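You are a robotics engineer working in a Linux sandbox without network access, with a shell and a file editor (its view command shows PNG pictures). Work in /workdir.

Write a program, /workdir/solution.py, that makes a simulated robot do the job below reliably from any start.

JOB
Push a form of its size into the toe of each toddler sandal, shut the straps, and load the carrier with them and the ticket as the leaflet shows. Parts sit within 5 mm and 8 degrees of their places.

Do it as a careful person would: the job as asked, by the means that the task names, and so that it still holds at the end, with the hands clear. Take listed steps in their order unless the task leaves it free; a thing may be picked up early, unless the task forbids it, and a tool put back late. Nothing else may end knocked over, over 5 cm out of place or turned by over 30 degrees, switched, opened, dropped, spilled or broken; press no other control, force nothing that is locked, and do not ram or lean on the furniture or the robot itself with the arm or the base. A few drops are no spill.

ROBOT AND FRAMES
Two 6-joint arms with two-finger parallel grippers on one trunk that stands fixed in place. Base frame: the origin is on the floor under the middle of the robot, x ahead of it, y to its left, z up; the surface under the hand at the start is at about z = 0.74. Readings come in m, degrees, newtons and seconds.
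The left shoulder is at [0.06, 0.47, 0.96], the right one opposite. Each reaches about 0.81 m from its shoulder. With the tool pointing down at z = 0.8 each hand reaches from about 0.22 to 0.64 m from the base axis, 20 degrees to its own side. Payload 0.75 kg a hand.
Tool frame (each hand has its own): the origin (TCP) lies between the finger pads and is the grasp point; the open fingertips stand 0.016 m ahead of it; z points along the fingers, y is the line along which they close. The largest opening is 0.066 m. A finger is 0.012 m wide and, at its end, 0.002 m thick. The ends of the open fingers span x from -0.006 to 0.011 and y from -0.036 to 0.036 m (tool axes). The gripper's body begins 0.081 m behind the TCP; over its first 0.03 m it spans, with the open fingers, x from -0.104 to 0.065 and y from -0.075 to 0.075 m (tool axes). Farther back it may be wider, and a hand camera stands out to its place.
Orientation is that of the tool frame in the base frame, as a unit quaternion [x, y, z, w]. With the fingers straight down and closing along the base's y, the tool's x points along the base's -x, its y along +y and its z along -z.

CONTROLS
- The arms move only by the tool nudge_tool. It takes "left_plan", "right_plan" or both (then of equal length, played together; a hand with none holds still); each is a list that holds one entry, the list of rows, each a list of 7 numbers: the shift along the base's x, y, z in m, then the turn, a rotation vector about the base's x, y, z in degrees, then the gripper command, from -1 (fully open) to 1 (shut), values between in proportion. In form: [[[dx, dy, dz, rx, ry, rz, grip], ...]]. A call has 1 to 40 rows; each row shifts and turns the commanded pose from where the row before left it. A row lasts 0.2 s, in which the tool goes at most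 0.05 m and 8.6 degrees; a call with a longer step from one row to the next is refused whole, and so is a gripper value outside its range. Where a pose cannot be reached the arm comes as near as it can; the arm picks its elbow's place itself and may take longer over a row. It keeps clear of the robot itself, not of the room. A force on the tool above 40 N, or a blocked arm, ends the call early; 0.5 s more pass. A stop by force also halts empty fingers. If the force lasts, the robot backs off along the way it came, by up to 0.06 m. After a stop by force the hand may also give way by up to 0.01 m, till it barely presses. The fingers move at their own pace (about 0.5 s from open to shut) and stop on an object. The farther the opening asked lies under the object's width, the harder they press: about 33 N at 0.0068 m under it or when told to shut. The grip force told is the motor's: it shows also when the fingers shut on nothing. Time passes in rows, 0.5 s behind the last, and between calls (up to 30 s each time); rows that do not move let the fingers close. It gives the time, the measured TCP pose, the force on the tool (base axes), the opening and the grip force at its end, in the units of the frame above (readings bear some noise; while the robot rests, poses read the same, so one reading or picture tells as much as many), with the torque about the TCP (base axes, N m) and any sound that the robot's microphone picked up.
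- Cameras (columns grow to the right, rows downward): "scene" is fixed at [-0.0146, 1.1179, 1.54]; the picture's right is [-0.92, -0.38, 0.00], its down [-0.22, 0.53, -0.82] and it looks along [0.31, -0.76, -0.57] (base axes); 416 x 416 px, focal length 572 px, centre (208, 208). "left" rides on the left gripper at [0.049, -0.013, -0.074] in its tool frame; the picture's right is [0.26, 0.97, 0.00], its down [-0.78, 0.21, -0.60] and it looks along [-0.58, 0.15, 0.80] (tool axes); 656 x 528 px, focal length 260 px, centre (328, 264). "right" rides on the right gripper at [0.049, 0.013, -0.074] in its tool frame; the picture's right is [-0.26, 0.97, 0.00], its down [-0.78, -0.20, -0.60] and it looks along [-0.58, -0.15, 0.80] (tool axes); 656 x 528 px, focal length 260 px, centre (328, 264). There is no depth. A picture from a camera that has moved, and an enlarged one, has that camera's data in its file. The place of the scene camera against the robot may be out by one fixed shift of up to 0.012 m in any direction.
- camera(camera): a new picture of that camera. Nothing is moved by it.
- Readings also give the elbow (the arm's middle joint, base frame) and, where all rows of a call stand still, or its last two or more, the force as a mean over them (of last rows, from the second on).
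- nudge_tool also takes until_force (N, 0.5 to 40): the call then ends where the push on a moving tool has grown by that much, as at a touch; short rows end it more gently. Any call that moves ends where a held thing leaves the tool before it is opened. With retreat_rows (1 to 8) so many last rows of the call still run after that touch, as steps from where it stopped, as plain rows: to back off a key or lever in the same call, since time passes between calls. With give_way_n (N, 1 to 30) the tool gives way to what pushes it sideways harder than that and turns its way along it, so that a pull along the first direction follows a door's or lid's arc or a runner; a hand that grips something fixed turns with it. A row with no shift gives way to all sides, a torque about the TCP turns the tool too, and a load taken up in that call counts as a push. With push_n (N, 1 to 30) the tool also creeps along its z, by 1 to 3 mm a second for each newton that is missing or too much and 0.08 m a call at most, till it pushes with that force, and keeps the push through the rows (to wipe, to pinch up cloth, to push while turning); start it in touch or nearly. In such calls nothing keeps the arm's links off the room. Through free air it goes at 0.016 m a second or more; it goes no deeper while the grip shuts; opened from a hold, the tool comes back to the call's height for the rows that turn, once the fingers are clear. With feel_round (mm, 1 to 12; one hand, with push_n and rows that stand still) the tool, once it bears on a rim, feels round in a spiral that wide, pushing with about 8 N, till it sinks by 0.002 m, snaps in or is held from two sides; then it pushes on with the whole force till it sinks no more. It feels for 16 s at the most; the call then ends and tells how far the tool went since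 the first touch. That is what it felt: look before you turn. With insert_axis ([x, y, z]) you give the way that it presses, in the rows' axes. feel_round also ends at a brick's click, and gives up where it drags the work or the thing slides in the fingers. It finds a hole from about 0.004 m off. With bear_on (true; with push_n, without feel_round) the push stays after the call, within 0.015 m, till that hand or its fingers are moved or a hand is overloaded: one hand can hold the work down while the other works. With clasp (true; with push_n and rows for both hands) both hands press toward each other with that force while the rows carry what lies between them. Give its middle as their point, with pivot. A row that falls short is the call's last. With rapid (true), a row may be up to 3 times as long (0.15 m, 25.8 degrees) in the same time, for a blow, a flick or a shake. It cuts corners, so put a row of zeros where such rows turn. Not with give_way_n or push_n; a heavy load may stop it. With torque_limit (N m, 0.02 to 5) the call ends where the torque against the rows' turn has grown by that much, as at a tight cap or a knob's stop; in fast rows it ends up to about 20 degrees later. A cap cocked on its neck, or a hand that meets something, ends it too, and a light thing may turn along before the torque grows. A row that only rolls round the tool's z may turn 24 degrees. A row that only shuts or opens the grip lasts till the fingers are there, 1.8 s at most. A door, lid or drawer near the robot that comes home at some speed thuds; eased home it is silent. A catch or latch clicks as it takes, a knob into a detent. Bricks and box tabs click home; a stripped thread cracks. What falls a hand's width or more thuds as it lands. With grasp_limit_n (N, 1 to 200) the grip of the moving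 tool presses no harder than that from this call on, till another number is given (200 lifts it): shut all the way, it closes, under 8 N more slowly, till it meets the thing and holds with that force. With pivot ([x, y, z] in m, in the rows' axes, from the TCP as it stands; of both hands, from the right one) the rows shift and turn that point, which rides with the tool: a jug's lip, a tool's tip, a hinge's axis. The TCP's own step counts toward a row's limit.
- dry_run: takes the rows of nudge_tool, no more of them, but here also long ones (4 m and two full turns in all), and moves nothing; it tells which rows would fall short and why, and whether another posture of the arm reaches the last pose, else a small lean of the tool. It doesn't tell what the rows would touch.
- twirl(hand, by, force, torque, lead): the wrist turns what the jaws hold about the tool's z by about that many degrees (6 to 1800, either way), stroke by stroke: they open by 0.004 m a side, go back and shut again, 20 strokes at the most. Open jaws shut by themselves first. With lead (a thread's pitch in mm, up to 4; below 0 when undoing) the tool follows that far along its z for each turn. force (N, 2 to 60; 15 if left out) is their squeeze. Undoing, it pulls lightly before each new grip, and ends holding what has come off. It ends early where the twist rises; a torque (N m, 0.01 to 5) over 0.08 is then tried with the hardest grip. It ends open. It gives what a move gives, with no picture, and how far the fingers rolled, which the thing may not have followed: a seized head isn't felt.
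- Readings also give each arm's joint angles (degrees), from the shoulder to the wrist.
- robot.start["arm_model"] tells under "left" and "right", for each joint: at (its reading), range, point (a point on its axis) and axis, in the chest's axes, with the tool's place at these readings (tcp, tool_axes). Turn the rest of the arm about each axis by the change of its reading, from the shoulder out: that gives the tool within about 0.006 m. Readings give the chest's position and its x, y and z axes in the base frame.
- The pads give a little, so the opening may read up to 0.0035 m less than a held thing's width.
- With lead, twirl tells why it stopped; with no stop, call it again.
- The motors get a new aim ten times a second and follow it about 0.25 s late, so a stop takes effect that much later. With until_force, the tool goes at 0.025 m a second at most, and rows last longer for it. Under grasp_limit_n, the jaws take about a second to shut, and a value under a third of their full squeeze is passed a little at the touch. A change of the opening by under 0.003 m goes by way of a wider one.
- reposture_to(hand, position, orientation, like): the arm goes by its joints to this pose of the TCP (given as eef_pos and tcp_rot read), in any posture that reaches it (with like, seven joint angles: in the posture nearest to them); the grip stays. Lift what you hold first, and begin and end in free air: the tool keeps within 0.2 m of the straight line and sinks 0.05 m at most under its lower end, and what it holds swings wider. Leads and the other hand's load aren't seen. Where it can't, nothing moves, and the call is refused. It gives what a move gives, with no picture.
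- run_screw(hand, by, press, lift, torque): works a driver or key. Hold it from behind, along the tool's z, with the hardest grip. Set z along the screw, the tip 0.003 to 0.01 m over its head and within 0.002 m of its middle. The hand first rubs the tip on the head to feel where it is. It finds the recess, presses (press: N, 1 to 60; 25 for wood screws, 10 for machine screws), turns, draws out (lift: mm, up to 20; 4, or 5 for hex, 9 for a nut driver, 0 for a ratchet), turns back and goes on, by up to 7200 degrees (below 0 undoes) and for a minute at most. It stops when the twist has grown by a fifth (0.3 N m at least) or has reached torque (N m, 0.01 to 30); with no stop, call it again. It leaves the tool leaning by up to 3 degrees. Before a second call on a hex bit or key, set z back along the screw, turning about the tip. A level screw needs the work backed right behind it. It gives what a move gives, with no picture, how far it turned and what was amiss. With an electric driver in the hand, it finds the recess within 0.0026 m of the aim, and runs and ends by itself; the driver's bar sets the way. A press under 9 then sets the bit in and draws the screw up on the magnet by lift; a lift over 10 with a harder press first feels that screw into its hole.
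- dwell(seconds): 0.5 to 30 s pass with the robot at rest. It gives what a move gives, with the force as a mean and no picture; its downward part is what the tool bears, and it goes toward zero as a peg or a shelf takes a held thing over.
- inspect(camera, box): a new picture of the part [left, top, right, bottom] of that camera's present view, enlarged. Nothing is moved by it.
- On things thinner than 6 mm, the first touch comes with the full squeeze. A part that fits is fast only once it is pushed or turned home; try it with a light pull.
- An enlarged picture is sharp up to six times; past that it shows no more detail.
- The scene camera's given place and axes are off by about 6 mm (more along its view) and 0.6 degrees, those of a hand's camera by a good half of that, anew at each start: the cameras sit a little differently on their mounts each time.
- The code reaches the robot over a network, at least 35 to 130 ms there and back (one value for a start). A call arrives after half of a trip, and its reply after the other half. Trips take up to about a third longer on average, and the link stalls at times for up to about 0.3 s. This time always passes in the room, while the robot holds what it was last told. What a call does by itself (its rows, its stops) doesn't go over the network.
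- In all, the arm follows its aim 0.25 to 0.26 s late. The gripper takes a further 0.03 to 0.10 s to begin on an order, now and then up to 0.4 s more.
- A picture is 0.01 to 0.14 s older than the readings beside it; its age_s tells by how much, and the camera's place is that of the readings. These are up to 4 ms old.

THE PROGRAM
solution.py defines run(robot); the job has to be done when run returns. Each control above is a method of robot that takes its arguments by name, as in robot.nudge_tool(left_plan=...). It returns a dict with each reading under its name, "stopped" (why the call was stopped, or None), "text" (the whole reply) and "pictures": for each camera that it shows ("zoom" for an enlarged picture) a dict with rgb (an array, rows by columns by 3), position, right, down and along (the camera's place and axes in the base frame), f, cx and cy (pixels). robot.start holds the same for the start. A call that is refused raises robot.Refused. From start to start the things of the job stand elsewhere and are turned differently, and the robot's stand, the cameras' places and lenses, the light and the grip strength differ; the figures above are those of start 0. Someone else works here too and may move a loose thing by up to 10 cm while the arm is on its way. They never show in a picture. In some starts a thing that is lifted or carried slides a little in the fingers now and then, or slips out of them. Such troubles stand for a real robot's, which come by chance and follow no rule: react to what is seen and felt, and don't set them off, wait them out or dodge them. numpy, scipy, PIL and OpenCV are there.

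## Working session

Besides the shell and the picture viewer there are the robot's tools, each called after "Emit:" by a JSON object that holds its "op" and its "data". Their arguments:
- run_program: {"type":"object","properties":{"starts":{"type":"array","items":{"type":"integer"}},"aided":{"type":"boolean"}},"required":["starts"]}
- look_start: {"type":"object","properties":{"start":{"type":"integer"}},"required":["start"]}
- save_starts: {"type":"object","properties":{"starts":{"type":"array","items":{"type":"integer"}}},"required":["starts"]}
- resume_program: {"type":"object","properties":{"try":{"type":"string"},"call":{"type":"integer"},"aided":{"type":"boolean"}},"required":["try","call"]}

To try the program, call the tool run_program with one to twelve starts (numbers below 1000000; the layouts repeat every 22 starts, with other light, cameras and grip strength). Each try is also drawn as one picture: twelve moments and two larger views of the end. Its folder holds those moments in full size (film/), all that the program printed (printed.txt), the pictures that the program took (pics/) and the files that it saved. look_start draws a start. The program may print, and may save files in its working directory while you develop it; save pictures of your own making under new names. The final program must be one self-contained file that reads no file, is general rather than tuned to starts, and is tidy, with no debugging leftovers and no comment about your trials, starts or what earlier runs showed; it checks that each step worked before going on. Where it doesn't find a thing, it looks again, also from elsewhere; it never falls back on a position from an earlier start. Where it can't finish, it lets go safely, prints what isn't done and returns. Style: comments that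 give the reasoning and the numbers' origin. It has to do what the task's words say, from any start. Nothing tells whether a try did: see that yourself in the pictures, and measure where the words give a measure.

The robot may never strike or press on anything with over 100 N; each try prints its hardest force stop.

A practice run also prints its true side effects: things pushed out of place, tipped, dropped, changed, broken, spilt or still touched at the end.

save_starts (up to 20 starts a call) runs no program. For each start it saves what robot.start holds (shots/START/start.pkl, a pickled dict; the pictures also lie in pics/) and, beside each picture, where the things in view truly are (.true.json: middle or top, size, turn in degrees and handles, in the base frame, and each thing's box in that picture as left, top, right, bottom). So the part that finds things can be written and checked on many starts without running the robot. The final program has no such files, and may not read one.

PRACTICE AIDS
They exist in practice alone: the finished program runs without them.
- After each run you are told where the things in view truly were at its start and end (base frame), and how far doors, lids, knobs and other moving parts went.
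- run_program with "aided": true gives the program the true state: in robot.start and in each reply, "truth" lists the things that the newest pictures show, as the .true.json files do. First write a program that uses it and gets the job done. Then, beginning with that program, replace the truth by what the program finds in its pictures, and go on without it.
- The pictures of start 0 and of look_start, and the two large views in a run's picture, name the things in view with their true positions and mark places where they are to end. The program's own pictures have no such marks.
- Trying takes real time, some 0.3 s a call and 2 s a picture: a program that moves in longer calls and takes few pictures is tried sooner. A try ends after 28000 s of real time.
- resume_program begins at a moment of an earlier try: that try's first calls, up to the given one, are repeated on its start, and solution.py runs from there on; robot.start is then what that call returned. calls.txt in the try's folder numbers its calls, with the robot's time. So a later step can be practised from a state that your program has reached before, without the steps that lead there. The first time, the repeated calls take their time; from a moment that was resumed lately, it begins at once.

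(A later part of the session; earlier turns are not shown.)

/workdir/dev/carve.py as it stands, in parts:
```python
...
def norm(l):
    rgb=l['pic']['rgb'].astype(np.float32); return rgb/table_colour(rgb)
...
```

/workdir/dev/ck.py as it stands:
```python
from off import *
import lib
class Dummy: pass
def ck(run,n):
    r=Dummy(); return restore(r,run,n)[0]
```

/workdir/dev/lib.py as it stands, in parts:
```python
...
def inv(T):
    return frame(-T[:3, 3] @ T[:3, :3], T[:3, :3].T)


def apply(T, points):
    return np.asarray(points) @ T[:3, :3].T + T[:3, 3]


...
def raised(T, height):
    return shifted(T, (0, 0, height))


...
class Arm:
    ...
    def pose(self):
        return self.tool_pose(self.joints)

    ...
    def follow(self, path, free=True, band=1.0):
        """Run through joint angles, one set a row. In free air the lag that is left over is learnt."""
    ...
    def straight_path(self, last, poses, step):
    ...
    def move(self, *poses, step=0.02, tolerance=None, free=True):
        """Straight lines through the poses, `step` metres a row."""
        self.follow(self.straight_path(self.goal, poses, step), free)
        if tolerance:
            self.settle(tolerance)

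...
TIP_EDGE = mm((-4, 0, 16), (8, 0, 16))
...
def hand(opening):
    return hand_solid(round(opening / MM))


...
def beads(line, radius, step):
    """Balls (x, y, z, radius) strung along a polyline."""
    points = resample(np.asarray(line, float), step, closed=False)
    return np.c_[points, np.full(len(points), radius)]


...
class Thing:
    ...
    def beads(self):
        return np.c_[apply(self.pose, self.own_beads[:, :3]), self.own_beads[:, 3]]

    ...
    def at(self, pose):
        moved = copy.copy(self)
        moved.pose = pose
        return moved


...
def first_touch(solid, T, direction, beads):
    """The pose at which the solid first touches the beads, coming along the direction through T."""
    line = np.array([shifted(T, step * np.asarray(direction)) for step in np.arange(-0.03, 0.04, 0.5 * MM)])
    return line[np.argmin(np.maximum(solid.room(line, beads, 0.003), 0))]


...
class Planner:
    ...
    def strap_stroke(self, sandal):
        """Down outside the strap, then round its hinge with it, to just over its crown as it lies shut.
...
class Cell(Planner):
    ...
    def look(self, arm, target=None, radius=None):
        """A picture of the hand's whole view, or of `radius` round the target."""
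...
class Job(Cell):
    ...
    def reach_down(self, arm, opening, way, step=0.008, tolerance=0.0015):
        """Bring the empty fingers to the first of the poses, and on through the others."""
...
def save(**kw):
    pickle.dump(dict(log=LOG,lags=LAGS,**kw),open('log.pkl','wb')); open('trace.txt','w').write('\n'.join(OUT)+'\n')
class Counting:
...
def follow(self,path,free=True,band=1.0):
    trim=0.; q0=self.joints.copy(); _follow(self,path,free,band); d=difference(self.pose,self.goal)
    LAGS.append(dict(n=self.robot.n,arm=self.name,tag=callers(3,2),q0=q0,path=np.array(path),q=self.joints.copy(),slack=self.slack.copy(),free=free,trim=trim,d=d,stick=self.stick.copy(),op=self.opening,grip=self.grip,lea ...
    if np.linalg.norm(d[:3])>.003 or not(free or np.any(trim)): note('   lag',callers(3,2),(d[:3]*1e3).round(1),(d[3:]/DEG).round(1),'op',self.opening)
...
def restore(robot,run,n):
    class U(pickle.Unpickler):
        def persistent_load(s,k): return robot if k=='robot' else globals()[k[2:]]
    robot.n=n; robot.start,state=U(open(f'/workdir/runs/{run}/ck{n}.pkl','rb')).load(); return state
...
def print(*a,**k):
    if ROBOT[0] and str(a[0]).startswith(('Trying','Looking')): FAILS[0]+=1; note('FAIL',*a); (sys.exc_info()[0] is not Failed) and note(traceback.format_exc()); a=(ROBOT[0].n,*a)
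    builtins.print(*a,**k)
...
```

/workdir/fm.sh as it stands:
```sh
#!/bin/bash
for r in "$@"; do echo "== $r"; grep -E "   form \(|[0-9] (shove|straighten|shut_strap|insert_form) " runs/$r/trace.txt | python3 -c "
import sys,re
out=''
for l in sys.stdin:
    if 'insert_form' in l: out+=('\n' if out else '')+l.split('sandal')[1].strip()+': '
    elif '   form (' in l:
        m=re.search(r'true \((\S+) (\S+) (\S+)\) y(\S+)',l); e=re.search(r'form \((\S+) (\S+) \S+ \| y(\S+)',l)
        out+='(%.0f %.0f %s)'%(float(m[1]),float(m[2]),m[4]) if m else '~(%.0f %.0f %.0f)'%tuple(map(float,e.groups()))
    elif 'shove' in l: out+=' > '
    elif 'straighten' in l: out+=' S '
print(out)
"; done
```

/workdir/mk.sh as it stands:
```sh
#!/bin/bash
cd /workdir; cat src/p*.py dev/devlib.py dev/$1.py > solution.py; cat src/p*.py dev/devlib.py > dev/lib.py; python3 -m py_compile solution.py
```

Emit:
{"op": "run_program", "data": {"starts": [112,115,116,117,118,125,127,128,130,131], "aided": true}}

```text
start 112: the program ran to its end; ended at 1639 s after 553 calls; force stops 0; side effects: none; picture: runs/058_start112/film.png
truly, at the start (base frame, m): sandal carrier middle [0.542, -0.053, 0.754], turned -85.0 degrees; pink left toddler sandal middle [0.431, -0.451, 0.77], turned 155.0 degrees; large toe form middle [0.343, 0.112, 0.757], turned -10.0 degrees; pink right toddler sandal middle [0.492, 0.367, 0.77], turned 19.0 degrees; large toe form middle [0.32, -0.16, 0.757], turned -83.0 degrees; yellow left toddler sandal middle [0.573, -0.482, 0.767], turned 169.0 degrees; small toe form middle [0.316, -0.049, 0.756], turned 147.0 degrees; yellow right toddler sandal middle [0.337, 0.32, 0.767], turned -171.0 degrees; small toe form middle [0.324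, -0.27, 0.756], turned 150.0 degrees; lot ticket middle [0.676, -0.394, 0.785], turned -66.0 degrees; pink left toddler sandal strap middle [0.367, -0.438, 0.797], turned to 95.1 degrees (shut 0.0, open 125.0); yellow left toddler sandal strap middle [0.515, -0.485, 0.791], turned to 95.1 degrees (shut 0.0, open 125.0); yellow right toddler sandal strap middle [0.395, 0.316, 0.79], turned to 95.1 degrees (shut 0.0, open 125.0); ticket stand middle [0.676, -0.394, 0.752], turned -66.0 degrees; pink right toddler sandal strap middle [0.428, 0.361, 0.796], turned to 95.1 degrees (shut 0.0, open 125.0)
truly, at the end (base frame, m): sandal carrier middle [0.548, -0.055, 0.754], turned -84.0 degrees; pink left toddler sandal middle [0.514, 0.102, 0.778], turned -84.0 degrees; pink right toddler sandal middle [0.525, -0.01, 0.778], turned -83.0 degrees; large toe form middle [0.571, -0.002, 0.779], turned -84.0 degrees; yellow left toddler sandal middle [0.528, -0.113, 0.775], turned -84.0 degrees; small toe form middle [0.582, -0.205, 0.775], turned -88.0 degrees; yellow right toddler sandal middle [0.54, -0.214, 0.775], turned -84.0 degrees; small toe form middle [0.569, -0.112, 0.775], turned -87.0 degrees; lot ticket middle [0.65, -0.154, 0.79], turned -84.0 degrees
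truly, parts that move: pink left toddler sandal strap turns from 0 (shut) to 125 (open) degrees: 95.1 at the start, 0 to 105.4 on the way, -0 at the end; yellow left toddler sandal strap turns from 0 (shut) to 125 (open) degrees: 95.1 at the start, -0 to 125 on the way, -0 at the end; yellow right toddler sandal strap turns from 0 (shut) to 125 (open) degrees: 95.1 at the start, -0 to 96.6 on the way, -0 at the end; pink right toddler sandal strap turns from 0 (shut) to 125 (open) degrees: 95.1 at the start, -0 to 95.6 on the way, -0 at the end
307 Trying to put a form into the sandal 21 L: the right arm was stopped: stopped in row 24 (right hand): the held thing left the tool; the commanded pose is now the measured one.
The carrier is loaded.
calls 553 pics 99 cpu 122

start 115: the program ran to its end; ended at 2007 s after 661 calls; force stops 0; side effects: none; picture: runs/058_start115/film.png
truly, at the start (base frame, m): sandal carrier middle [0.584, 0.02, 0.754], turned -97.0 degrees; pink left toddler sandal middle [0.416, -0.379, 0.77], turned 7.0 degrees; large toe form middle [0.318, 0.185, 0.757], turned -48.0 degrees; pink right toddler sandal middle [0.635, 0.368, 0.77], turned 139.0 degrees; large toe form middle [0.386, -0.069, 0.757], turned 34.0 degrees; yellow left toddler sandal middle [0.661, -0.445, 0.767], turned -115.0 degrees; small toe form middle [0.365, 0.062, 0.756], turned 133.0 degrees; yellow right toddler sandal middle [0.441, 0.355, 0.767], turned -136.0 degrees; small toe form middle [0.368, -0.215, 0.756], turned -143.0 degrees; lot ticket middle [0.575, -0.312, 0.785], turned -121.0 degrees; pink left toddler sandal strap middle [0.477, -0.356, 0.797], turned to 95.1 degrees (shut 0.0, open 125.0); ticket stand middle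 [0.575, -0.312, 0.752], turned -121.0 degrees
truly, at the end (base frame, m): sandal carrier middle [0.578, 0.019, 0.754], turned -94.0 degrees; pink left toddler sandal middle [0.571, 0.178, 0.778], turned -94.0 degrees; large toe form middle [0.61, 0.064, 0.779], turned -93.0 degrees; pink right toddler sandal middle [0.564, 0.065, 0.778], turned -93.0 degrees; large toe form middle [0.616, 0.169, 0.779], turned -91.0 degrees; yellow left toddler sandal middle [0.549, -0.036, 0.775], turned -93.0 degrees; small toe form middle [0.591, -0.039, 0.775], turned -96.0 degrees; yellow right toddler sandal middle [0.544, -0.136, 0.775], turned -94.0 degrees; small toe form middle [0.586, -0.138, 0.775], turned -91.0 degrees; lot ticket middle [0.661, -0.094, 0.79], turned -94.0 degrees
truly, parts that move: pink left toddler sandal strap turns from 0 (shut) to 125 (open) degrees: 95.1 at the start, -0 to 99.8 on the way, -0 at the end; yellow right toddler sandal strap turns from 0 (shut) to 125 (open) degrees: 95.1 at the start, -0 to 96.8 on the way, -0 at the end; pink right toddler sandal strap turns from 0 (shut) to 125 (open) degrees: 95.1 at the start, -0 to 96.2 on the way, -0 at the end; yellow left toddler sandal strap turns from 0 (shut) to 125 (open) degrees: 95.1 at the start, -0 to 97 on the way, -0 at the end
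235 Trying to put a form into the sandal 24 R: the sandal 24 L has left its pocket.
The carrier is loaded.
calls 661 pics 114 cpu 177

start 116: the program ran to its end; ended at 1629 s after 563 calls; force stops 0; side effects: none; picture: runs/058_start116/film.png
truly, at the start (base frame, m): sandal carrier middle [0.531, -0.095, 0.754], turned -88.0 degrees; pink left toddler sandal middle [0.321, -0.478, 0.77], turned 19.0 degrees; large toe form middle [0.337, 0.14, 0.757], turned 180.0 degrees; pink right toddler sandal middle [0.577, 0.229, 0.77], turned -84.0 degrees; large toe form middle [0.327, -0.126, 0.757], turned 30.0 degrees; yellow left toddler sandal middle [0.509, -0.411, 0.767], turned 8.0 degrees; small toe form middle [0.327, 0.007, 0.756], turned 102.0 degrees; yellow right toddler sandal middle [0.376, 0.281, 0.767], turned -28.0 degrees; small toe form middle [0.349, -0.291, 0.756], turned -139.0 degrees; lot ticket middle [0.616, -0.46, 0.785], turned -54.0 degrees; pink left toddler sandal strap middle [0.376, -0.442, 0.797], turned to 95.1 degrees (shut 0.0, open 125.0); yellow left toddler sandal strap middle [0.563, -0.389, 0.791], turned to 95.1 degrees (shut 0.0, open 125.0); yellow right toddler sandal strap middle [0.333, 0.32, 0.79], turned to 95.1 degrees (shut 0.0, open 125.0); ticket stand middle [0.616, -0.46, 0.752], turned -54.0 degrees
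truly, at the end (base frame, m): sandal carrier middle [0.535, -0.095, 0.754], turned -87.0 degrees; pink left toddler sandal middle [0.509, 0.061, 0.778], turned -87.0 degrees; large toe form middle [0.561, -0.045, 0.779], turned -87.0 degrees; pink right toddler sandal middle [0.514, -0.051, 0.778], turned -87.0 degrees; large toe form middle [0.556, 0.06, 0.779], turned -85.0 degrees; yellow left toddler sandal middle [0.513, -0.152, 0.775], turned -88.0 degrees; small toe form middle [0.559, -0.248, 0.775], turned -91.0 degrees; yellow right toddler sandal middle [0.517, -0.256, 0.775], turned -86.0 degrees; small toe form middle [0.555, -0.154, 0.775], turned -87.0 degrees; lot ticket middle [0.63, -0.197, 0.79], turned -87.0 degrees; yellow right toddler sandal strap middle [0.531, -0.257, 0.79], turned to -0.0 degrees (shut 0.0, open 125.0)
truly, parts that move: pink left toddler sandal strap turns from 0 (shut) to 125 (open) degrees: 95.1 at the start, -0 to 112.2 on the way, -0 at the end; yellow left toddler sandal strap turns from 0 (shut) to 125 (open) degrees: 95.1 at the start, -0 to 100.4 on the way, -0 at the end; yellow right toddler sandal strap turns from 0 (shut) to 125 (open) degrees: 95.1 at the start, -0 to 102 on the way, -0 at the end; pink right toddler sandal strap turns from 0 (shut) to 125 (open) degrees: 95.1 at the start, -0 to 95.9 on the way, -0 at the end
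The carrier is loaded.
calls 563 pics 97 cpu 103

start 117: the program ran to its end; ended at 1631 s after 536 calls; force stops 0; side effects: none; picture: runs/058_start117/film.png
truly, at the start (base frame, m): sandal carrier middle [0.535, 0.038, 0.754], turned -96.0 degrees; pink left toddler sandal middle [0.349, -0.32, 0.77], turned 149.0 degrees; large toe form middle [0.338, 0.247, 0.757], turned -103.0 degrees; pink right toddler sandal middle [0.488, 0.417, 0.77], turned -98.0 degrees; large toe form middle [0.325, 0.029, 0.757], turned -4.0 degrees; yellow left toddler sandal middle [0.538, -0.27, 0.767], turned 116.0 degrees; small toe form middle [0.308, 0.151, 0.756], turned -121.0 degrees; yellow right toddler sandal middle [0.319, 0.426, 0.767], turned 160.0 degrees; small toe form middle [0.322, -0.092, 0.756], turned 106.0 degrees; lot ticket middle [0.699, -0.248, 0.785], turned -100.0 degrees; yellow left toddler sandal strap middle [0.501, -0.225, 0.791], turned to 95.1 degrees (shut 0.0, open 125.0); pink left toddler sandal strap middle [0.287, -0.301, 0.797], turned to 95.1 degrees (shut 0.0, open 125.0); yellow right toddler sandal strap middle [0.367, 0.393, 0.79], turned to 95.1 degrees (shut 0.0, open 125.0); pink right toddler sandal strap middle [0.512, 0.477, 0.796], turned to 95.1 degrees (shut 0.0, open 125.0)
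truly, at the end (base frame, m): sandal carrier middle [0.536, 0.038, 0.754], turned -96.0 degrees; pink left toddler sandal middle [0.534, 0.196, 0.778], turned -96.0 degrees; large toe form middle [0.57, 0.082, 0.779], turned -98.0 degrees; pink right toddler sandal middle [0.523, 0.084, 0.778], turned -97.0 degrees; yellow left toddler sandal middle [0.504, -0.016, 0.775], turned -95.0 degrees; small toe form middle [0.536, -0.121, 0.775], turned -96.0 degrees; yellow right toddler sandal middle [0.494, -0.118, 0.775], turned -97.0 degrees; small toe form middle [0.546, -0.022, 0.775], turned -95.0 degrees; lot ticket middle [0.612, -0.078, 0.79], turned -96.0 degrees
truly, parts that move: yellow left toddler sandal strap turns from 0 (shut) to 125 (open) degrees: 95.1 at the start, -0 to 101.9 on the way, -0 at the end; pink left toddler sandal strap turns from 0 (shut) to 125 (open) degrees: 95.1 at the start, -0 to 96.8 on the way, -0 at the end; yellow right toddler sandal strap turns from 0 (shut) to 125 (open) degrees: 95.1 at the start, -0 to 96.2 on the way, -0 at the end; pink right toddler sandal strap turns from 0 (shut) to 125 (open) degrees: 95.1 at the start, -0 to 95.5 on the way, -0 at the end
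The carrier is loaded.
calls 536 pics 93 cpu 185

start 118: the program ran to its end; ended at 1886 s after 615 calls; force stops 0; side effects: none; picture: runs/058_start118/film.png
truly, at the start (base frame, m): sandal carrier middle [0.529, 0.026, 0.754], turned -88.0 degrees; pink left toddler sandal middle [0.36, -0.358, 0.77], turned -102.0 degrees; large toe form middle [0.312, 0.182, 0.757], turned -159.0 degrees; pink right toddler sandal middle [0.604, 0.385, 0.77], turned 19.0 degrees; large toe form middle [0.344, -0.052, 0.757], turned 15.0 degrees; yellow left toddler sandal middle [0.529, -0.352, 0.767], turned 17.0 degrees; small toe form middle [0.311, 0.048, 0.756], turned 176.0 degrees; yellow right toddler sandal middle [0.408, 0.395, 0.767], turned -174.0 degrees; small toe form middle [0.359, -0.205, 0.756], turned 21.0 degrees; lot ticket middle [0.689, -0.251, 0.785], turned -125.0 degrees; pink left toddler sandal strap middle [0.362, -0.424, 0.797], turned to 95.1 degrees (shut 0.0, open 125.0); yellow right toddler sandal strap middle [0.465, 0.387, 0.79], turned to 95.1 degrees (shut 0.0, open 125.0); pink right toddler sandal strap middle [0.539, 0.378, 0.796], turned to 95.1 degrees (shut 0.0, open 125.0); yellow left toddler sandal strap middle [0.58, -0.322, 0.791], turned to 95.0 degrees (shut 0.0, open 125.0)
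truly, at the end (base frame, m): sandal carrier middle [0.513, 0.025, 0.754], turned -87.0 degrees; pink left toddler sandal middle [0.487, 0.181, 0.778], turned -86.0 degrees; large toe form middle [0.54, 0.076, 0.779], turned -88.0 degrees; pink right toddler sandal middle [0.493, 0.069, 0.778], turned -85.0 degrees; large toe form middle [0.534, 0.182, 0.779], turned -83.0 degrees; yellow left toddler sandal middle [0.492, -0.034, 0.775], turned -87.0 degrees; small toe form middle [0.533, -0.033, 0.775], turned -85.0 degrees; yellow right toddler sandal middle [0.497, -0.135, 0.775], turned -87.0 degrees; small toe form middle [0.54, -0.129, 0.775], turned -90.0 degrees; lot ticket middle [0.612, -0.077, 0.79], turned -87.0 degrees
truly, parts that move: pink left toddler sandal strap turns from 0 (shut) to 125 (open) degrees: 95.1 at the start, -0 to 97.2 on the way, -0 at the end; yellow right toddler sandal strap turns from 0 (shut) to 125 (open) degrees: 95.1 at the start, -0 to 95.9 on the way, -0 at the end; pink right toddler sandal strap turns from 0 (shut) to 125 (open) degrees: 95.1 at the start, -0 to 95.5 on the way, -0 at the end; yellow left toddler sandal strap turns from 0 (shut) to 125 (open) degrees: 95 at the start, -0 to 95.6 on the way, -0 at the end
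215 Trying to put a form into the sandal 24 R: the sandal 24 R has left its pocket.
The carrier is loaded.
calls 615 pics 108 cpu 171

start 125: the program ran to its end; ended at 1625 s after 536 calls; force stops 0; side effects: none; picture: runs/058_start125/film.png
truly, at the start (base frame, m): sandal carrier middle [0.511, -0.07, 0.754], turned -90.0 degrees; pink left toddler sandal middle [0.342, -0.389, 0.77], turned 180.0 degrees; large toe form middle [0.351, 0.081, 0.757], turned -173.0 degrees; pink right toddler sandal middle [0.533, 0.277, 0.77], turned -56.0 degrees; large toe form middle [0.316, -0.094, 0.757], turned -162.0 degrees; yellow left toddler sandal middle [0.531, -0.382, 0.767], turned -159.0 degrees; small toe form middle [0.332, 0.183, 0.756], turned 57.0 degrees; yellow right toddler sandal middle [0.339, 0.338, 0.767], turned 1.0 degrees; small toe form middle [0.309, -0.188, 0.756], turned -76.0 degrees; lot ticket middle [0.674, -0.365, 0.785], turned -100.0 degrees; yellow right toddler sandal strap middle [0.282, 0.351, 0.79], turned to 95.1 degrees (shut 0.0, open 125.0); pink left toddler sandal strap middle [0.279, -0.404, 0.797], turned to 95.1 degrees (shut 0.0, open 125.0); pink right toddler sandal strap middle [0.51, 0.338, 0.796], turned to 95.1 degrees (shut 0.0, open 125.0); yellow left toddler sandal strap middle [0.483, -0.416, 0.791], turned to 95.1 degrees (shut 0.0, open 125.0)
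truly, at the end (base frame, m): sandal carrier middle [0.515, -0.073, 0.754], turned -89.0 degrees; pink left toddler sandal middle [0.494, 0.084, 0.778], turned -88.0 degrees; large toe form middle [0.543, -0.023, 0.779], turned -87.0 degrees; pink right toddler sandal middle [0.497, -0.026, 0.778], turned -88.0 degrees; large toe form middle [0.542, 0.082, 0.779], turned -84.0 degrees; yellow left toddler sandal middle [0.491, -0.13, 0.775], turned -88.0 degrees; small toe form middle [0.535, -0.229, 0.775], turned -86.0 degrees; yellow right toddler sandal middle [0.493, -0.23, 0.775], turned -89.0 degrees; small toe form middle [0.533, -0.129, 0.775], turned -89.0 degrees; lot ticket middle [0.607, -0.18, 0.79], turned -89.0 degrees; yellow right toddler sandal strap middle [0.507, -0.232, 0.79], turned to -0.0 degrees (shut 0.0, open 125.0)
truly, parts that move: yellow right toddler sandal strap turns from 0 (shut) to 125 (open) degrees: 95.1 at the start, -0 to 95.9 on the way, -0 at the end; pink left toddler sandal strap turns from 0 (shut) to 125 (open) degrees: 95.1 at the start, -0 to 96.6 on the way, -0 at the end; pink right toddler sandal strap turns from 0 (shut) to 125 (open) degrees: 95.1 at the start, -0 to 95.7 on the way, -0 at the end; yellow left toddler sandal strap turns from 0 (shut) to 125 (open) degrees: 95.1 at the start, -0 to 111.6 on the way, -0 at the end
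The carrier is loaded.
calls 536 pics 93 cpu 131

start 127: the program ran to its end; ended at 1752 s after 595 calls; force stops 0; side effects: none; picture: runs/058_start127/film.png
truly, at the start (base frame, m): sandal carrier middle [0.599, -0.161, 0.754], turned -90.0 degrees; pink left toddler sandal middle [0.371, -0.422, 0.77], turned -63.0 degrees; large toe form middle [0.39, 0.063, 0.757], turned 147.0 degrees; pink right toddler sandal middle [0.624, 0.173, 0.77], turned 50.0 degrees; large toe form middle [0.434, -0.217, 0.757], turned 20.0 degrees; yellow left toddler sandal middle [0.576, -0.504, 0.767], turned 19.0 degrees; small toe form middle [0.342, -0.066, 0.756], turned -4.0 degrees; yellow right toddler sandal middle [0.431, 0.215, 0.767], turned -14.0 degrees; small toe form middle [0.339, -0.286, 0.756], turned -75.0 degrees; lot ticket middle [0.699, -0.472, 0.785], turned -70.0 degrees; pink left toddler sandal strap middle [0.413, -0.472, 0.797], turned to 95.1 degrees (shut 0.0, open 125.0); yellow left toddler sandal strap middle [0.626, -0.472, 0.791], turned to 95.1 degrees (shut 0.0, open 125.0); yellow right toddler sandal strap middle [0.379, 0.242, 0.79], turned to 95.1 degrees (shut 0.0, open 125.0); pink right toddler sandal strap middle [0.572, 0.134, 0.796], turned to 95.1 degrees (shut 0.0, open 125.0); ticket stand middle [0.699, -0.472, 0.752], turned -70.0 degrees
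truly, at the end (base frame, m): sandal carrier middle [0.583, -0.115, 0.754], turned -95.0 degrees; pink left toddler sandal middle [0.578, 0.045, 0.778], turned -95.0 degrees; large toe form middle [0.625, 0.039, 0.779], turned -90.0 degrees; pink right toddler sandal middle [0.569, -0.069, 0.778], turned -95.0 degrees; large toe form middle [0.616, -0.073, 0.779], turned -94.0 degrees; yellow left toddler sandal middle [0.554, -0.169, 0.775], turned -96.0 degrees; small toe form middle [0.596, -0.175, 0.775], turned -95.0 degrees; yellow right toddler sandal middle [0.546, -0.27, 0.775], turned -97.0 degrees; small toe form middle [0.589, -0.271, 0.775], turned -97.0 degrees; lot ticket middle [0.664, -0.23, 0.79], turned -95.0 degrees
truly, parts that move: pink left toddler sandal strap turns from 0 (shut) to 125 (open) degrees: 95.1 at the start, -0 to 96.8 on the way, -0 at the end; yellow left toddler sandal strap turns from 0 (shut) to 125 (open) degrees: 95.1 at the start, -0 to 96.3 on the way, -0 at the end; yellow right toddler sandal strap turns from 0 (shut) to 125 (open) degrees: 95.1 at the start, -0 to 95.7 on the way, -0 at the end; pink right toddler sandal strap turns from 0 (shut) to 125 (open) degrees: 95.1 at the start, -0 to 97.3 on the way, -0 at the end
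83 Trying to seat the sandal 24 L: the sandal 24 L has been moved.
The carrier is loaded.
calls 595 pics 111 cpu 141

start 128: the program ran to its end; ended at 2348 s after 739 calls; force stops 0; side effects: none; picture: runs/058_start128/film.png
truly, at the start (base frame, m): sandal carrier middle [0.536, 0.018, 0.754], turned -94.0 degrees; pink left toddler sandal middle [0.414, -0.309, 0.77], turned -175.0 degrees; large toe form middle [0.453, 0.391, 0.757], turned -149.0 degrees; pink right toddler sandal middle [0.607, 0.342, 0.77], turned 6.0 degrees; large toe form middle [0.341, 0.088, 0.757], turned -19.0 degrees; yellow left toddler sandal middle [0.546, -0.315, 0.767], turned -5.0 degrees; small toe form middle [0.445, 0.3, 0.756], turned -88.0 degrees; yellow right toddler sandal middle [0.339, 0.261, 0.767], turned 163.0 degrees; small toe form middle [0.357, -0.123, 0.756], turned 155.0 degrees; lot ticket middle [0.669, -0.265, 0.785], turned -59.0 degrees; yellow right toddler sandal strap middle [0.389, 0.232, 0.79], turned to 95.1 degrees (shut 0.0, open 125.0); pink right toddler sandal strap middle [0.543, 0.351, 0.796], turned to 95.1 degrees (shut 0.0, open 125.0); pink left toddler sandal strap middle [0.352, -0.33, 0.797], turned to 95.1 degrees (shut 0.0, open 125.0)
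truly, at the end (base frame, m): sandal carrier middle [0.543, 0.013, 0.754], turned -93.0 degrees; pink left toddler sandal middle [0.532, 0.171, 0.778], turned -92.0 degrees; large toe form middle [0.574, 0.058, 0.779], turned -95.0 degrees; pink right toddler sandal middle [0.528, 0.058, 0.778], turned -92.0 degrees; large toe form middle [0.578, 0.164, 0.779], turned -87.0 degrees; yellow left toddler sandal middle [0.515, -0.042, 0.775], turned -93.0 degrees; small toe form middle [0.553, -0.144, 0.775], turned -95.0 degrees; yellow right toddler sandal middle [0.511, -0.145, 0.775], turned -93.0 degrees; small toe form middle [0.556, -0.045, 0.775], turned -91.0 degrees; lot ticket middle [0.628, -0.098, 0.79], turned -92.0 degrees
truly, parts that move: yellow right toddler sandal strap turns from 0 (shut) to 125 (open) degrees: 95.1 at the start, -0 to 96.3 on the way, -0 at the end; pink right toddler sandal strap turns from 0 (shut) to 125 (open) degrees: 95.1 at the start, -0 to 95.4 on the way, -0 at the end; pink left toddler sandal strap turns from 0 (shut) to 125 (open) degrees: 95.1 at the start, -0 to 96.7 on the way, -0 at the end; yellow left toddler sandal strap turns from 0 (shut) to 125 (open) degrees: 95 at the start, -0 to 98.7 on the way, -0 at the end
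222 Trying to put a form into the sandal 24 R: the left arm was stopped: stopped in row 8 (left hand): the held thing left the tool; the commanded pose is now the measured one.
255 Trying to put a form into the sandal 24 R: the left arm was stopped: stopped in row 21 (left hand): the held thing left the tool; the commanded pose is now the measured one.
413 Trying to put a form into the sandal 21 L: the right arm was stopped: stopped in row 16 (right hand): the held thing left the tool; the commanded pose is now the measured one.
581 Trying to put a form into the sandal 21 R: the left arm was stopped: stopped in row 10 (left hand): the held thing left the tool; the commanded pose is now the measured one.
The carrier is loaded.
calls 739 pics 129 cpu 302

start 130: the program ran to its end; ended at 1830 s after 593 calls; force stops 0; side effects: none; picture: runs/058_start130/film.png
truly, at the start (base frame, m): sandal carrier middle [0.462, 0.02, 0.754], turned 91.0 degrees; pink left toddler sandal middle [0.307, -0.331, 0.77], turned -13.0 degrees; large toe form middle [0.281, 0.313, 0.757], turned 17.0 degrees; pink right toddler sandal middle [0.445, 0.305, 0.77], turned -103.0 degrees; large toe form middle [0.283, 0.04, 0.757], turned 103.0 degrees; yellow left toddler sandal middle [0.571, -0.292, 0.767], turned -171.0 degrees; small toe form middle [0.286, 0.152, 0.756], turned 144.0 degrees; yellow right toddler sandal middle [0.364, 0.457, 0.767], turned 87.0 degrees; small toe form middle [0.274, -0.098, 0.756], turned 16.0 degrees; lot ticket middle [0.685, -0.209, 0.785], turned -102.0 degrees; yellow right toddler sandal strap middle [0.347, 0.401, 0.79], turned to 95.1 degrees (shut 0.0, open 125.0); pink right toddler sandal strap middle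 [0.474, 0.364, 0.796], turned to 95.1 degrees (shut 0.0, open 125.0); pink left toddler sandal strap middle [0.373, -0.331, 0.797], turned to 95.1 degrees (shut 0.0, open 125.0); yellow left toddler sandal strap middle [0.517, -0.314, 0.791], turned to 95.1 degrees (shut 0.0, open 125.0)
truly, at the end (base frame, m): sandal carrier middle [0.464, 0.02, 0.754], turned 90.0 degrees; pink left toddler sandal middle [0.483, -0.139, 0.778], turned 91.0 degrees; large toe form middle [0.435, -0.027, 0.779], turned 90.0 degrees; pink right toddler sandal middle [0.481, -0.025, 0.778], turned 90.0 degrees; large toe form middle [0.437, -0.139, 0.779], turned 93.0 degrees; yellow left toddler sandal middle [0.49, 0.076, 0.775], turned 90.0 degrees; small toe form middle [0.448, 0.077, 0.775], turned 92.0 degrees; yellow right toddler sandal middle [0.488, 0.18, 0.775], turned 90.0 degrees; small toe form middle [0.446, 0.178, 0.775], turned 92.0 degrees; lot ticket middle [0.377, 0.129, 0.79], turned -90.0 degrees; yellow right toddler sandal strap middle [0.474, 0.181, 0.79], turned to -0.0 degrees (shut 0.0, open 125.0)
truly, parts that move: yellow right toddler sandal strap turns from 0 (shut) to 125 (open) degrees: 95.1 at the start, -0 to 95.8 on the way, -0 at the end; pink right toddler sandal strap turns from 0 (shut) to 125 (open) degrees: 95.1 at the start, -0 to 96.6 on the way, -0 at the end; pink left toddler sandal strap turns from 0 (shut) to 125 (open) degrees: 95.1 at the start, -0 to 105.2 on the way, -0 at the end; yellow left toddler sandal strap turns from 0 (shut) to 125 (open) degrees: 95.1 at the start, -0 to 98.1 on the way, -0 at the end
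The carrier is loaded.
calls 593 pics 100 cpu 214

start 131: the program ran to its end; ended at 1736 s after 564 calls; force stops 0; side effects: none; picture: runs/058_start131/film.png
truly, at the start (base frame, m): sandal carrier middle [0.523, 0.042, 0.754], turned -92.0 degrees; pink left toddler sandal middle [0.387, -0.305, 0.77], turned 122.0 degrees; large toe form middle [0.328, 0.212, 0.757], turned -21.0 degrees; pink right toddler sandal middle [0.522, 0.375, 0.77], turned 72.0 degrees; large toe form middle [0.339, -0.045, 0.757], turned -153.0 degrees; yellow left toddler sandal middle [0.605, -0.405, 0.767], turned -141.0 degrees; small toe form middle [0.308, 0.099, 0.756], turned 122.0 degrees; yellow right toddler sandal middle [0.32, 0.411, 0.767], turned -126.0 degrees; small toe form middle [0.316, -0.164, 0.756], turned 163.0 degrees; lot ticket middle [0.736, -0.228, 0.785], turned -85.0 degrees; pink left toddler sandal strap middle [0.34, -0.259, 0.797], turned to 95.1 degrees (shut 0.0, open 125.0); pink right toddler sandal strap middle [0.488, 0.319, 0.796], turned to 95.1 degrees (shut 0.0, open 125.0); yellow right toddler sandal strap middle [0.365, 0.449, 0.79], turned to 95.1 degrees (shut 0.0, open 125.0)
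truly, at the end (base frame, m): sandal carrier middle [0.524, 0.043, 0.754], turned -92.0 degrees; pink left toddler sandal middle [0.512, 0.201, 0.778], turned -91.0 degrees; large toe form middle [0.556, 0.092, 0.779], turned -93.0 degrees; pink right toddler sandal middle [0.509, 0.088, 0.778], turned -92.0 degrees; yellow left toddler sandal middle [0.497, -0.015, 0.775], turned -91.0 degrees; small toe form middle [0.539, -0.015, 0.775], turned -93.0 degrees; yellow right toddler sandal middle [0.495, -0.114, 0.775], turned -92.0 degrees; small toe form middle [0.537, -0.114, 0.775], turned -93.0 degrees; lot ticket middle [0.612, -0.068, 0.791], turned -92.0 degrees
truly, parts that move: pink left toddler sandal strap turns from 0 (shut) to 125 (open) degrees: 95.1 at the start, -0 to 97.3 on the way, -0 at the end; pink right toddler sandal strap turns from 0 (shut) to 125 (open) degrees: 95.1 at the start, -0 to 96.2 on the way, -0 at the end; yellow right toddler sandal strap turns from 0 (shut) to 125 (open) degrees: 95.1 at the start, -0 to 95.8 on the way, -0 at the end; yellow left toddler sandal strap turns from 0 (shut) to 125 (open) degrees: 95.1 at the start, -0 to 96.3 on the way, -0 at the end
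The carrier is loaded.
calls 564 pics 96 cpu 149
```

```bash
cd /workdir; python3 dev/ft.py 058_start{112,115,116,117,118,125,127,128,130,131}; ./fm.sh 058_start{112,115,116,117,118,125,127,128,130,131} | grep -E "==|S|>.*>"
```

```text
== 058_start112
21 L [0. 2. 0.] -> [-0. -3. -3.] calls 382 392 | shut the strap of the sandal 21 L
21 R [ 0.  2. -3.] -> [ 1.  5. -4.] calls 487 497 | shut the strap of the sandal 21 R
end {'24 L': (1, -3, 2), '24 R': (0, 2, -1), '21 L': (-1, -3, -3), '21 R': (1, 5, -4)}
== 058_start115
24 L [-0. -3.  4.] -> [-0. -7.  3.] calls 259 266 | seat the sandal 24 L
24 R [-1. -1.  2.] -> [0. 1. 1.] calls 355 366 | shut the strap of the sandal 24 R
end {'24 L': (-1, -6, 3), '24 R': (-1, 1, 0), '21 L': (0, -1, -3), '21 R': (0, 1, 3)}
== 058_start116
21 R [ 1.  2. -3.] -> [ 0.  5. -5.] calls 508 517 | shut the strap of the sandal 21 R
end {'24 L': (0, -3, 2), '24 R': (0, 4, 0), '21 L': (0, -3, 1), '21 R': (0, 5, -5)}
== 058_start117
24 R [ 0. -0. -1.] -> [-0.  4. -1.] calls 230 240 | shut the strap of the sandal 24 R
21 R [ 0. -1.  2.] -> [-0.  2.  1.] calls 477 486 | shut the strap of the sandal 21 R
end {'24 L': (1, -4, 3), '24 R': (0, 4, -1), '21 L': (0, -2, 0), '21 R': (0, 2, 1)}
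== 058_start118
end {'24 L': (0, -2, 3), '24 R': (0, 3, -3), '21 L': (-1, -1, 2), '21 R': (1, 4, -3)}
== 058_start125
end {'24 L': (1, -4, 4), '24 R': (-1, 1, 1), '21 L': (0, 0, -1), '21 R': (0, 0, 3)}
== 058_start127
end {'24 L': (0, -2, 5), '24 R': (0, 0, 1), '21 L': (0, -2, 1), '21 R': (1, 4, 0)}
== 058_start128
24 L [ 0. -2.  5.] -> [-1. -6.  4.] calls 162 173 | shut the strap of the sandal 24 L
end {'24 L': (-1, -5, 5), '24 R': (-1, 2, -3), '21 L': (-1, -1, 2), '21 R': (0, 3, -2)}
== 058_start130
24 R [-0. -1.  0.] -> [-1.  2. -1.] calls 282 291 | shut the strap of the sandal 24 R
21 R [ 1. -1.  3.] -> [-0.  3.  2.] calls 504 513 | shut the strap of the sandal 21 R
end {'24 L': (-1, -1, 2), '24 R': (-1, 2, 0), '21 L': (0, -1, 2), '21 R': (0, 2, 2)}
== 058_start131
end {'24 L': (0, -2, 2), '24 R': (0, 6, -1), '21 L': (0, 1, -2), '21 R': (0, 1, -1)}
== 058_start112
24 R: (-10 5 -1) > (41 5 -3) S (40 1 0)
== 058_start115
21 L: (-5 -4 4) > (36 -3 0) S (36 -1 -3)
21 R: (-10 5 1) > (36 7 -1) S (36 2 4)
== 058_start116
24 R: (-11 5 0) > (41 6 -2) S (40 2 2)
21 R: (-9 2 0) > (36 6 5) S (32 6 -7) S (32 1 -3) > (37 2 -3)
== 058_start117
21 L: (-9 -0 1) > (36 -4 -3) S (36 -5 5) S (37 -2 0)
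21 R: (-9 4 0) > (37 3 -3) S (36 -1 2)
== 058_start118
21 L: (-10 -4 2) > (37 -3 7) S (36 -0 2)
== 058_start125
24 R: (-10 7 0) > (41 5 -3) S (40 0 2)
21 R: (-8 7 -2) > (36 4 -4) S (36 -1 3)
== 058_start127
24 L: (-6 -4 0) > (37 2 11) S (37 6 0) S (36 7 -5) S (38 -0 4) > (39 -1 6)
== 058_start128
21 L: (-2 -6 7) > (36 -4 10) S (35 -0 2)
== 058_start130
24 R: (-10 6 3) > (41 4 -2) S (40 5 -8) S (40 -1 0)
21 R: (-4 4 3) > (37 2 -2) S (37 -1 3)
== 058_start131
21 L: (-9 -6 0) > (36 -4 3) S (36 2 -3)
21 R: (-6 6 -2) > (36 4 -4) S (36 0 -1)
```

```bash
cd /workdir/dev; OMP_NUM_THREADS=1 python3 st1.py 058_start{112,115,116,117,118,125,127,128,130,131} | sed 's/\.\( \|\]\)/\1/g; s/-0\b/0/g; s/  */ /g' | cut -c1-110
```

```text
21 L 058 112 r lean 16 side -27 xaxis 120 lag [1 3 4] 1 form [0 -5 -3] sandal [1 3 0] carrier [2 3]
21 L 058 115 l lean 36 side -23 xaxis 150 lag [0 -1 1] 3 form [0 0 0] sandal [0 0 0] carrier [0 0]
21 L 058 116 r lean 10 side -20 xaxis 86 lag [0 0 -2] 1 form [ 1 0 0] sandal [-1 -1 0] carrier [0 0]
21 L 058 117 l lean 31 side -46 xaxis 120 lag [ 1 1 -3] 1 form [-1 -1 0] sandal [-1 2 0] carrier [0 0]
21 L 058 118 l lean 16 side -27 xaxis 120 lag [1 0 1] 2 form [0 -1 0] sandal [0 0 0] carrier [0 0]
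21 L 058 125 r lean 0 side -20 xaxis 90 lag [-1 -1 -1] 1 form [-1 0 1] sandal [0 -1 0] carrier [0 0]
21 L 058 127 r lean 36 side -23 xaxis 150 lag [ 1 0 0] 2 form [0 0 0] sandal [0 0 0] carrier [0 0]
21 L 058 128 l lean 31 side -46 xaxis 120 lag [ 1 2 -4] 1 form [ 1 -1 1] sandal [-1 1 0] carrier [0 0]
21 L 058 130 l lean 0 side -20 xaxis 90 lag [ 1 0 -1] 2 form [ 0 0 1] sandal [0 1 0] carrier [0 0]
21 L 058 131 l lean 16 side -27 xaxis 120 lag [ 1 1 -2] 1 form [ 0 -1 1] sandal [-1 0 0] carrier [0 0]
21 R 058 112 r lean 0 side -20 xaxis 90 lag [1 2 1] 2 form [ 0 -3 1] sandal [-1 0 0] carrier [ 0 0]
21 R 058 115 r lean 23 side -36 xaxis 120 lag [ 1 0 -1] 1 form [ 0 0 0] sandal [0 -1 0] carrier [ 0 0]
21 R 058 116 r lean 0 side -20 xaxis 90 lag [-1 1 -2] 1 form [-1 -3 2] sandal [-1 1 0] carrier [ 0 0]
21 R 058 117 r lean 0 side -20 xaxis 90 lag [-1 1 -1] 1 form [0 -3 1] sandal [ 0 0 0] carrier [ 0 0]
21 R 058 118 r lean 16 side -27 xaxis 120 lag [0 1 2] 2 form [-1 -1 0] sandal [ 0 0 0] carrier [ 0 0]
21 R 058 125 r lean 0 side -20 xaxis 90 lag [-1 1 -2] 1 form [ 0 -1 0] sandal [-1 0 0] carrier [ 0 0]
21 R 058 127 r lean 0 side -20 xaxis 90 lag [1 1 0] 2 form [0 -2 0] sandal [ 0 0 0] carrier [ 0 0]
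21 R 058 128 r lean 16 side -27 xaxis 120 lag [ 0 3 0] 1 form [ 0 0 0] sandal [ 0 0 0] carrier [ 0 0]
21 R 058 130 l lean 0 side -20 xaxis 90 lag [0 2 1] 1 form [-1 -4 1] sandal [ 0 0 0] carrier [ 0 0]
21 R 058 131 r lean 16 side -27 xaxis 120 lag [1 1 0] 3 form [0 -1 0] sandal [ 0 0 0] carrier [ 0 0]
24 L 058 112 l lean 16 side -27 xaxis 120 lag [1 0 1] 2 form [0 -1 1] sandal [0 0 0] carrier [0 0]
24 L 058 115 l lean 16 side -27 xaxis 120 lag [1 2 1] 2 form [ 0 -1 0] sandal [0 0 0] carrier [0 0]
24 L 058 116 l lean 16 side -27 xaxis 120 lag [1 1 1] 2 form [0 0 1] sandal [-1 0 0] carrier [0 0]
24 L 058 117 l lean 0 side -20 xaxis 90 lag [0 1 1] 3 form [ 0 -1 0] sandal [0 0 0] carrier [0 0]
24 L 058 118 l lean 0 side -20 xaxis 90 lag [0 0 0] 3 form [0 0 0] sandal [0 0 0] carrier [0 0]
24 L 058 125 l lean 16 side -27 xaxis 120 lag [ 1 0 1] 2 form [0 -1 0] sandal [0 0 0] carrier [0 0]
24 L 058 127 l lean 54 side -30 xaxis -149 lag [ 0 -1 2] 2 form [ 0 -1 0] sandal [0 0 0] carrier [0 0]
24 L 058 128 l lean 0 side -20 xaxis 90 lag [0 2 2] 1 form [-1 -4 -1] sandal [0 0 0] carrier [0 0]
24 L 058 130 r lean 0 side -20 xaxis 90 lag [ 0 1 -1] 3 form [-1 0 0] sandal [0 -1 0] carrier [0 0]
24 L 058 131 l lean 0 side -20 xaxis 90 lag [ 0 1 -1] 2 form [0 0 1] sandal [ 0 -1 0] carrier [0 0]
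24 R 058 112 r lean 23 side -36 xaxis 120 lag [1 1 2] 2 form [ 0 -2 1] sandal [ 0 0 0] carrier [ 0 0]
24 R 058 115 l lean 36 side -23 xaxis 150 lag [-1 1 2] 2 form [ 1 -2 1] sandal [-1 0 0] carrier [ 0 0]
24 R 058 116 r lean 23 side -36 xaxis 120 lag [1 1 1] 2 form [ 0 -1 1] sandal [1 0 0] carrier [ 0 0]
24 R 058 117 l lean 36 side -23 xaxis 150 lag [-1 2 2] 2 form [0 -4 0] sandal [ 0 0 0] carrier [ 0 0]
24 R 058 118 l lean 10 side -20 xaxis 86 lag [-3 -2 -2] 1 form [ 0 -2 0] sandal [ 0 0 0] carrier [ 0 0]
24 R 058 125 r lean 16 side -27 xaxis 120 lag [1 0 3] 2 form [ 0 -1 1] sandal [ 0 0 0] carrier [ 0 0]
24 R 058 127 r lean 31 side -46 xaxis 120 lag [ 2 2 -2] 1 form [ 0 0 0] sandal [-1 1 0] carrier [ 0 0]
24 R 058 128 l lean 36 side -23 xaxis 150 lag [-2 0 0] 4 form [0 -1 1] sandal [ 0 0 0] carrier [ 0 0]
24 R 058 130 l lean -16 side -27 xaxis 60 lag [ 0 0 0] 1 form [-1 -3 1] sandal [ 0 0 0] carrier [ 0 0]
24 R 058 131 l lean 16 side -27 xaxis 120 lag [-2 -1 0] 1 form [-1 -1 1] sandal [0 -1 0] carrier [ 0 0]
```

```bash
cd /workdir; cat > dev/e13.py <<'E'
RESUME=('058_start128',162)
def state(j,arm,s,tag):
    j.look(arm); tr=j.robot.truth or []; col='pink' if s.size==24 else 'yellow'; nm=col+(' left' if s.foot>0 else ' right')+' toddler sandal'
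    S=[t for t in tr if t['name']==nm]; P=[t for t in tr if t['name']==nm+' strap']
    F=[t for t in tr if 'toe form' in t['name'] and np.linalg.norm(np.subtract(t['centre'],s.pose[:3,3]))<.08]
    loc=lambda t:(apply(inv(s.pose),np.array(t['centre']))*1e3*(1,s.foot,1)).round(0)
    tip=lambda T:(apply(inv(s.pose)@T,TIP_EDGE).mean(0)*1e3*(1,s.foot,1)).round(0)
    print(tag,'tip',tip(arm.goal),'lag',tip(arm.pose)-tip(arm.goal),'S',*[(loc(t),t['yaw'],t['tilt']) for t in S],'strap',*[t['now'] for t in P],'F',*[(loc(t),t['yaw'],t['tilt']) for t in F],arm.clicks)
def run(robot):
    robot=Counting(robot); j,_=restore(robot,*RESUME); s=j.sandals[0]
    _,arm,way=j.strap_stroke(s); j.reach_down(arm,0,way[:2]); shut=s.at(s.pose); shut.strap=0
    touch=first_touch(hand(0),way[-1],(0,0,-1),shut.beads[len(s.body_beads):])
    path=arm.straight_path(arm.goal,[*way[2:],touch,raised(touch,-.002),raised(touch,-.004)],.007)
    state(j,arm,s,'start')
    for k,q in enumerate(path):
        arm.follow([q],False); state(j,arm,s,k)
    arm.move(raised(touch,0.03),step=.008); state(j,arm,s,'end'); save()
E
./mk.sh e13
```

```text
(no output)
```

Emit:
{"op": "resume_program", "data": {"try": "058_start128", "call": 162, "aided": true}}

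```text
start 128: the program ran to its end; ended at 499 s after 52 calls; force stops 0; side effects: none; picture: runs/059_start128/film.png
truly, at the start (base frame, m): sandal carrier middle [0.536, 0.018, 0.754], turned -94.0 degrees; pink left toddler sandal middle [0.414, -0.309, 0.77], turned -175.0 degrees; large toe form middle [0.453, 0.391, 0.757], turned -149.0 degrees; pink right toddler sandal middle [0.607, 0.342, 0.77], turned 6.0 degrees; large toe form middle [0.341, 0.088, 0.757], turned -19.0 degrees; yellow left toddler sandal middle [0.546, -0.315, 0.767], turned -5.0 degrees; small toe form middle [0.445, 0.3, 0.756], turned -88.0 degrees; yellow right toddler sandal middle [0.339, 0.261, 0.767], turned 163.0 degrees; small toe form middle [0.357, -0.123, 0.756], turned 155.0 degrees; lot ticket middle [0.669, -0.265, 0.785], turned -59.0 degrees; yellow right toddler sandal strap middle [0.389, 0.232, 0.79], turned to 95.1 degrees (shut 0.0, open 125.0); pink right toddler sandal strap middle [0.543, 0.351, 0.796], turned to 95.1 degrees (shut 0.0, open 125.0); pink left toddler sandal strap middle [0.352, -0.33, 0.797], turned to 95.1 degrees (shut 0.0, open 125.0)
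truly, at the end (base frame, m): sandal carrier middle [0.537, 0.018, 0.754], turned -94.0 degrees; pink left toddler sandal middle [0.531, 0.176, 0.778], turned -94.0 degrees; large toe form middle [0.453, 0.391, 0.757], turned -149.0 degrees; pink right toddler sandal middle [0.607, 0.342, 0.77], turned 6.0 degrees; large toe form middle [0.577, 0.17, 0.779], turned -88.0 degrees; yellow left toddler sandal middle [0.546, -0.315, 0.767], turned -5.0 degrees; small toe form middle [0.445, 0.3, 0.756], turned -88.0 degrees; yellow right toddler sandal middle [0.339, 0.261, 0.767], turned 163.0 degrees; small toe form middle [0.357, -0.123, 0.756], turned 155.0 degrees; pink left toddler sandal strap middle [0.546, 0.176, 0.797], turned to 3.8 degrees (shut 0.0, open 125.0); yellow right toddler sandal strap middle [0.389, 0.232, 0.79], turned to 95.1 degrees (shut 0.0, open 125.0); pink right toddler sandal strap middle [0.543, 0.351, 0.796], turned to 95.1 degrees (shut 0.0, open 125.0); leaflet middle [0.795, 0.063, 0.873], turned -93.0 degrees; wide shoe form middle [0.81, 0.421, 0.793], turned -84.0 degrees
truly, parts that move: yellow right toddler sandal strap turns from 0 (shut) to 125 (open) degrees: 95.1 at the start, 95.1 to 95.1 on the way, 95.1 at the end; pink right toddler sandal strap turns from 0 (shut) to 125 (open) degrees: 95.1 at the start, 95.1 to 95.1 on the way, 95.1 at the end; pink left toddler sandal strap turns from 0 (shut) to 125 (open) degrees: 95.1 at the start, 3.8 to 96.7 on the way, 3.8 at the end; yellow left toddler sandal strap turns from 0 (shut) to 125 (open) degrees: 95 at the start, 95 to 95 on the way, 95 at the end
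74.  81.] lag [ 0. -1.  2.] S (array([-7., -5., 31.]), -94.0, 0) strap 89.2 F (array([40., -7., 32.]), -89.0, 0) 0
5 tip [  9. -69.  83.] lag [ 0. -1.  2.] S (array([-7., -5., 31.]), -94.0, 0) strap 84.3 F (array([40., -7., 32.]), -89.0, 0) 0
6 tip [  9. -64.  85.] lag [0. 0. 2.] S (array([-7., -5., 31.]), -94.0, 0) strap 78.7 F (array([40., -7., 32.]), -89.0, 0) 0
7 tip [  9. -59.  86.] lag [1. 0. 2.] S (array([-7., -5., 31.]), -94.0, 0) strap 71.8 F (array([40., -7., 32.]), -89.0, 0) 0
8 tip [  9. -53.  87.] lag [ 0. -1.  3.] S (array([-7., -5., 31.]), -94.0, 0) strap 68.5 F (array([40., -7., 32.]), -89.0, 0) 0
9 tip [  9. -47.  87.] lag [1. 1. 3.] S (array([-7., -5., 31.]), -94.0, 0) strap 61.3 F (array([40., -7., 32.]), -89.0, 0) 0
10 tip [  9. -42.  88.] lag [1. 1. 2.] S (array([-7., -5., 31.]), -94.0, 0) strap 57.1 F (array([40., -7., 32.]), -89.0, 0) 0
11 tip [  9. -36.  87.] lag [1. 0. 1.] S (array([-7., -5., 31.]), -94.0, 0) strap 50.7 F (array([40., -7., 32.]), -89.0, 0) 0
12 tip [  9. -31.  86.] lag [1. 1. 1.] S (array([-7., -5., 31.]), -94.0, 0) strap 44.7 F (array([40., -7., 32.]), -89.0, 0) 0
13 tip [  9. -25.  84.] lag [0. 1. 2.] S (array([-7., -5., 31.]), -94.0, 0) strap 40.0 F (array([40., -7., 32.]), -89.0, 0) 0
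14 tip [  9. -20.  83.] lag [-1.  1.  1.] S (array([-7., -5., 31.]), -94.0, 0) strap 34.4 F (array([40., -7., 32.]), -89.0, 0) 0
15 tip [  9. -15.  81.] lag [-1.  1.  1.] S (array([-7., -5., 31.]), -94.0, 0) strap 30.1 F (array([40., -7., 32.]), -89.0, 0) 0
16 tip [  9. -10.  78.] lag [-1.  0.  1.] S (array([-7., -5., 31.]), -94.0, 0) strap 24.6 F (array([40., -7., 32.]), -89.0, 0) 0
17 tip [ 9. -5. 75.] lag [1. 1. 1.] S (array([-7., -5., 31.]), -94.0, 0) strap 19.7 F (array([40., -7., 32.]), -89.0, 0) 0
18 tip [ 9. -2. 73.] lag [2. 0. 3.] S (array([-7., -5., 31.]), -94.0, 0) strap 19.3 F (array([40., -7., 32.]), -89.0, 0) 0
19 tip [ 9.  0. 70.] lag [1. 4. 0.] S (array([-7., -6., 32.]), -94.0, 2) strap 9.8 F (array([40., -8., 33.]), -89.0, 2) 0
20 tip [ 9.  0. 67.] lag [-1.  1. -2.] S (array([-7., -5., 31.]), -94.0, 0) strap 4.7 F (array([39., -8., 32.]), -88.0, 0) 0
21 tip [ 9.  0. 65.] lag [1. 0. 1.] S (array([-7., -5., 31.]), -94.0, 0) strap 4.6 F (array([39., -8., 32.]), -88.0, 0) 0
22 tip [ 9.  0. 63.] lag [0. 0. 2.] S (array([-7., -5., 31.]), -94.0, 0) strap 4.4 F (array([39., -8., 32.]), -88.0, 0) 0
end tip [ 9.  0. 97.] lag [-1.  1.  1.] S (array([-7., -5., 31.]), -94.0, 0) strap 3.8 F (array([39., -8., 32.]), -88.0, 0) 0
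```

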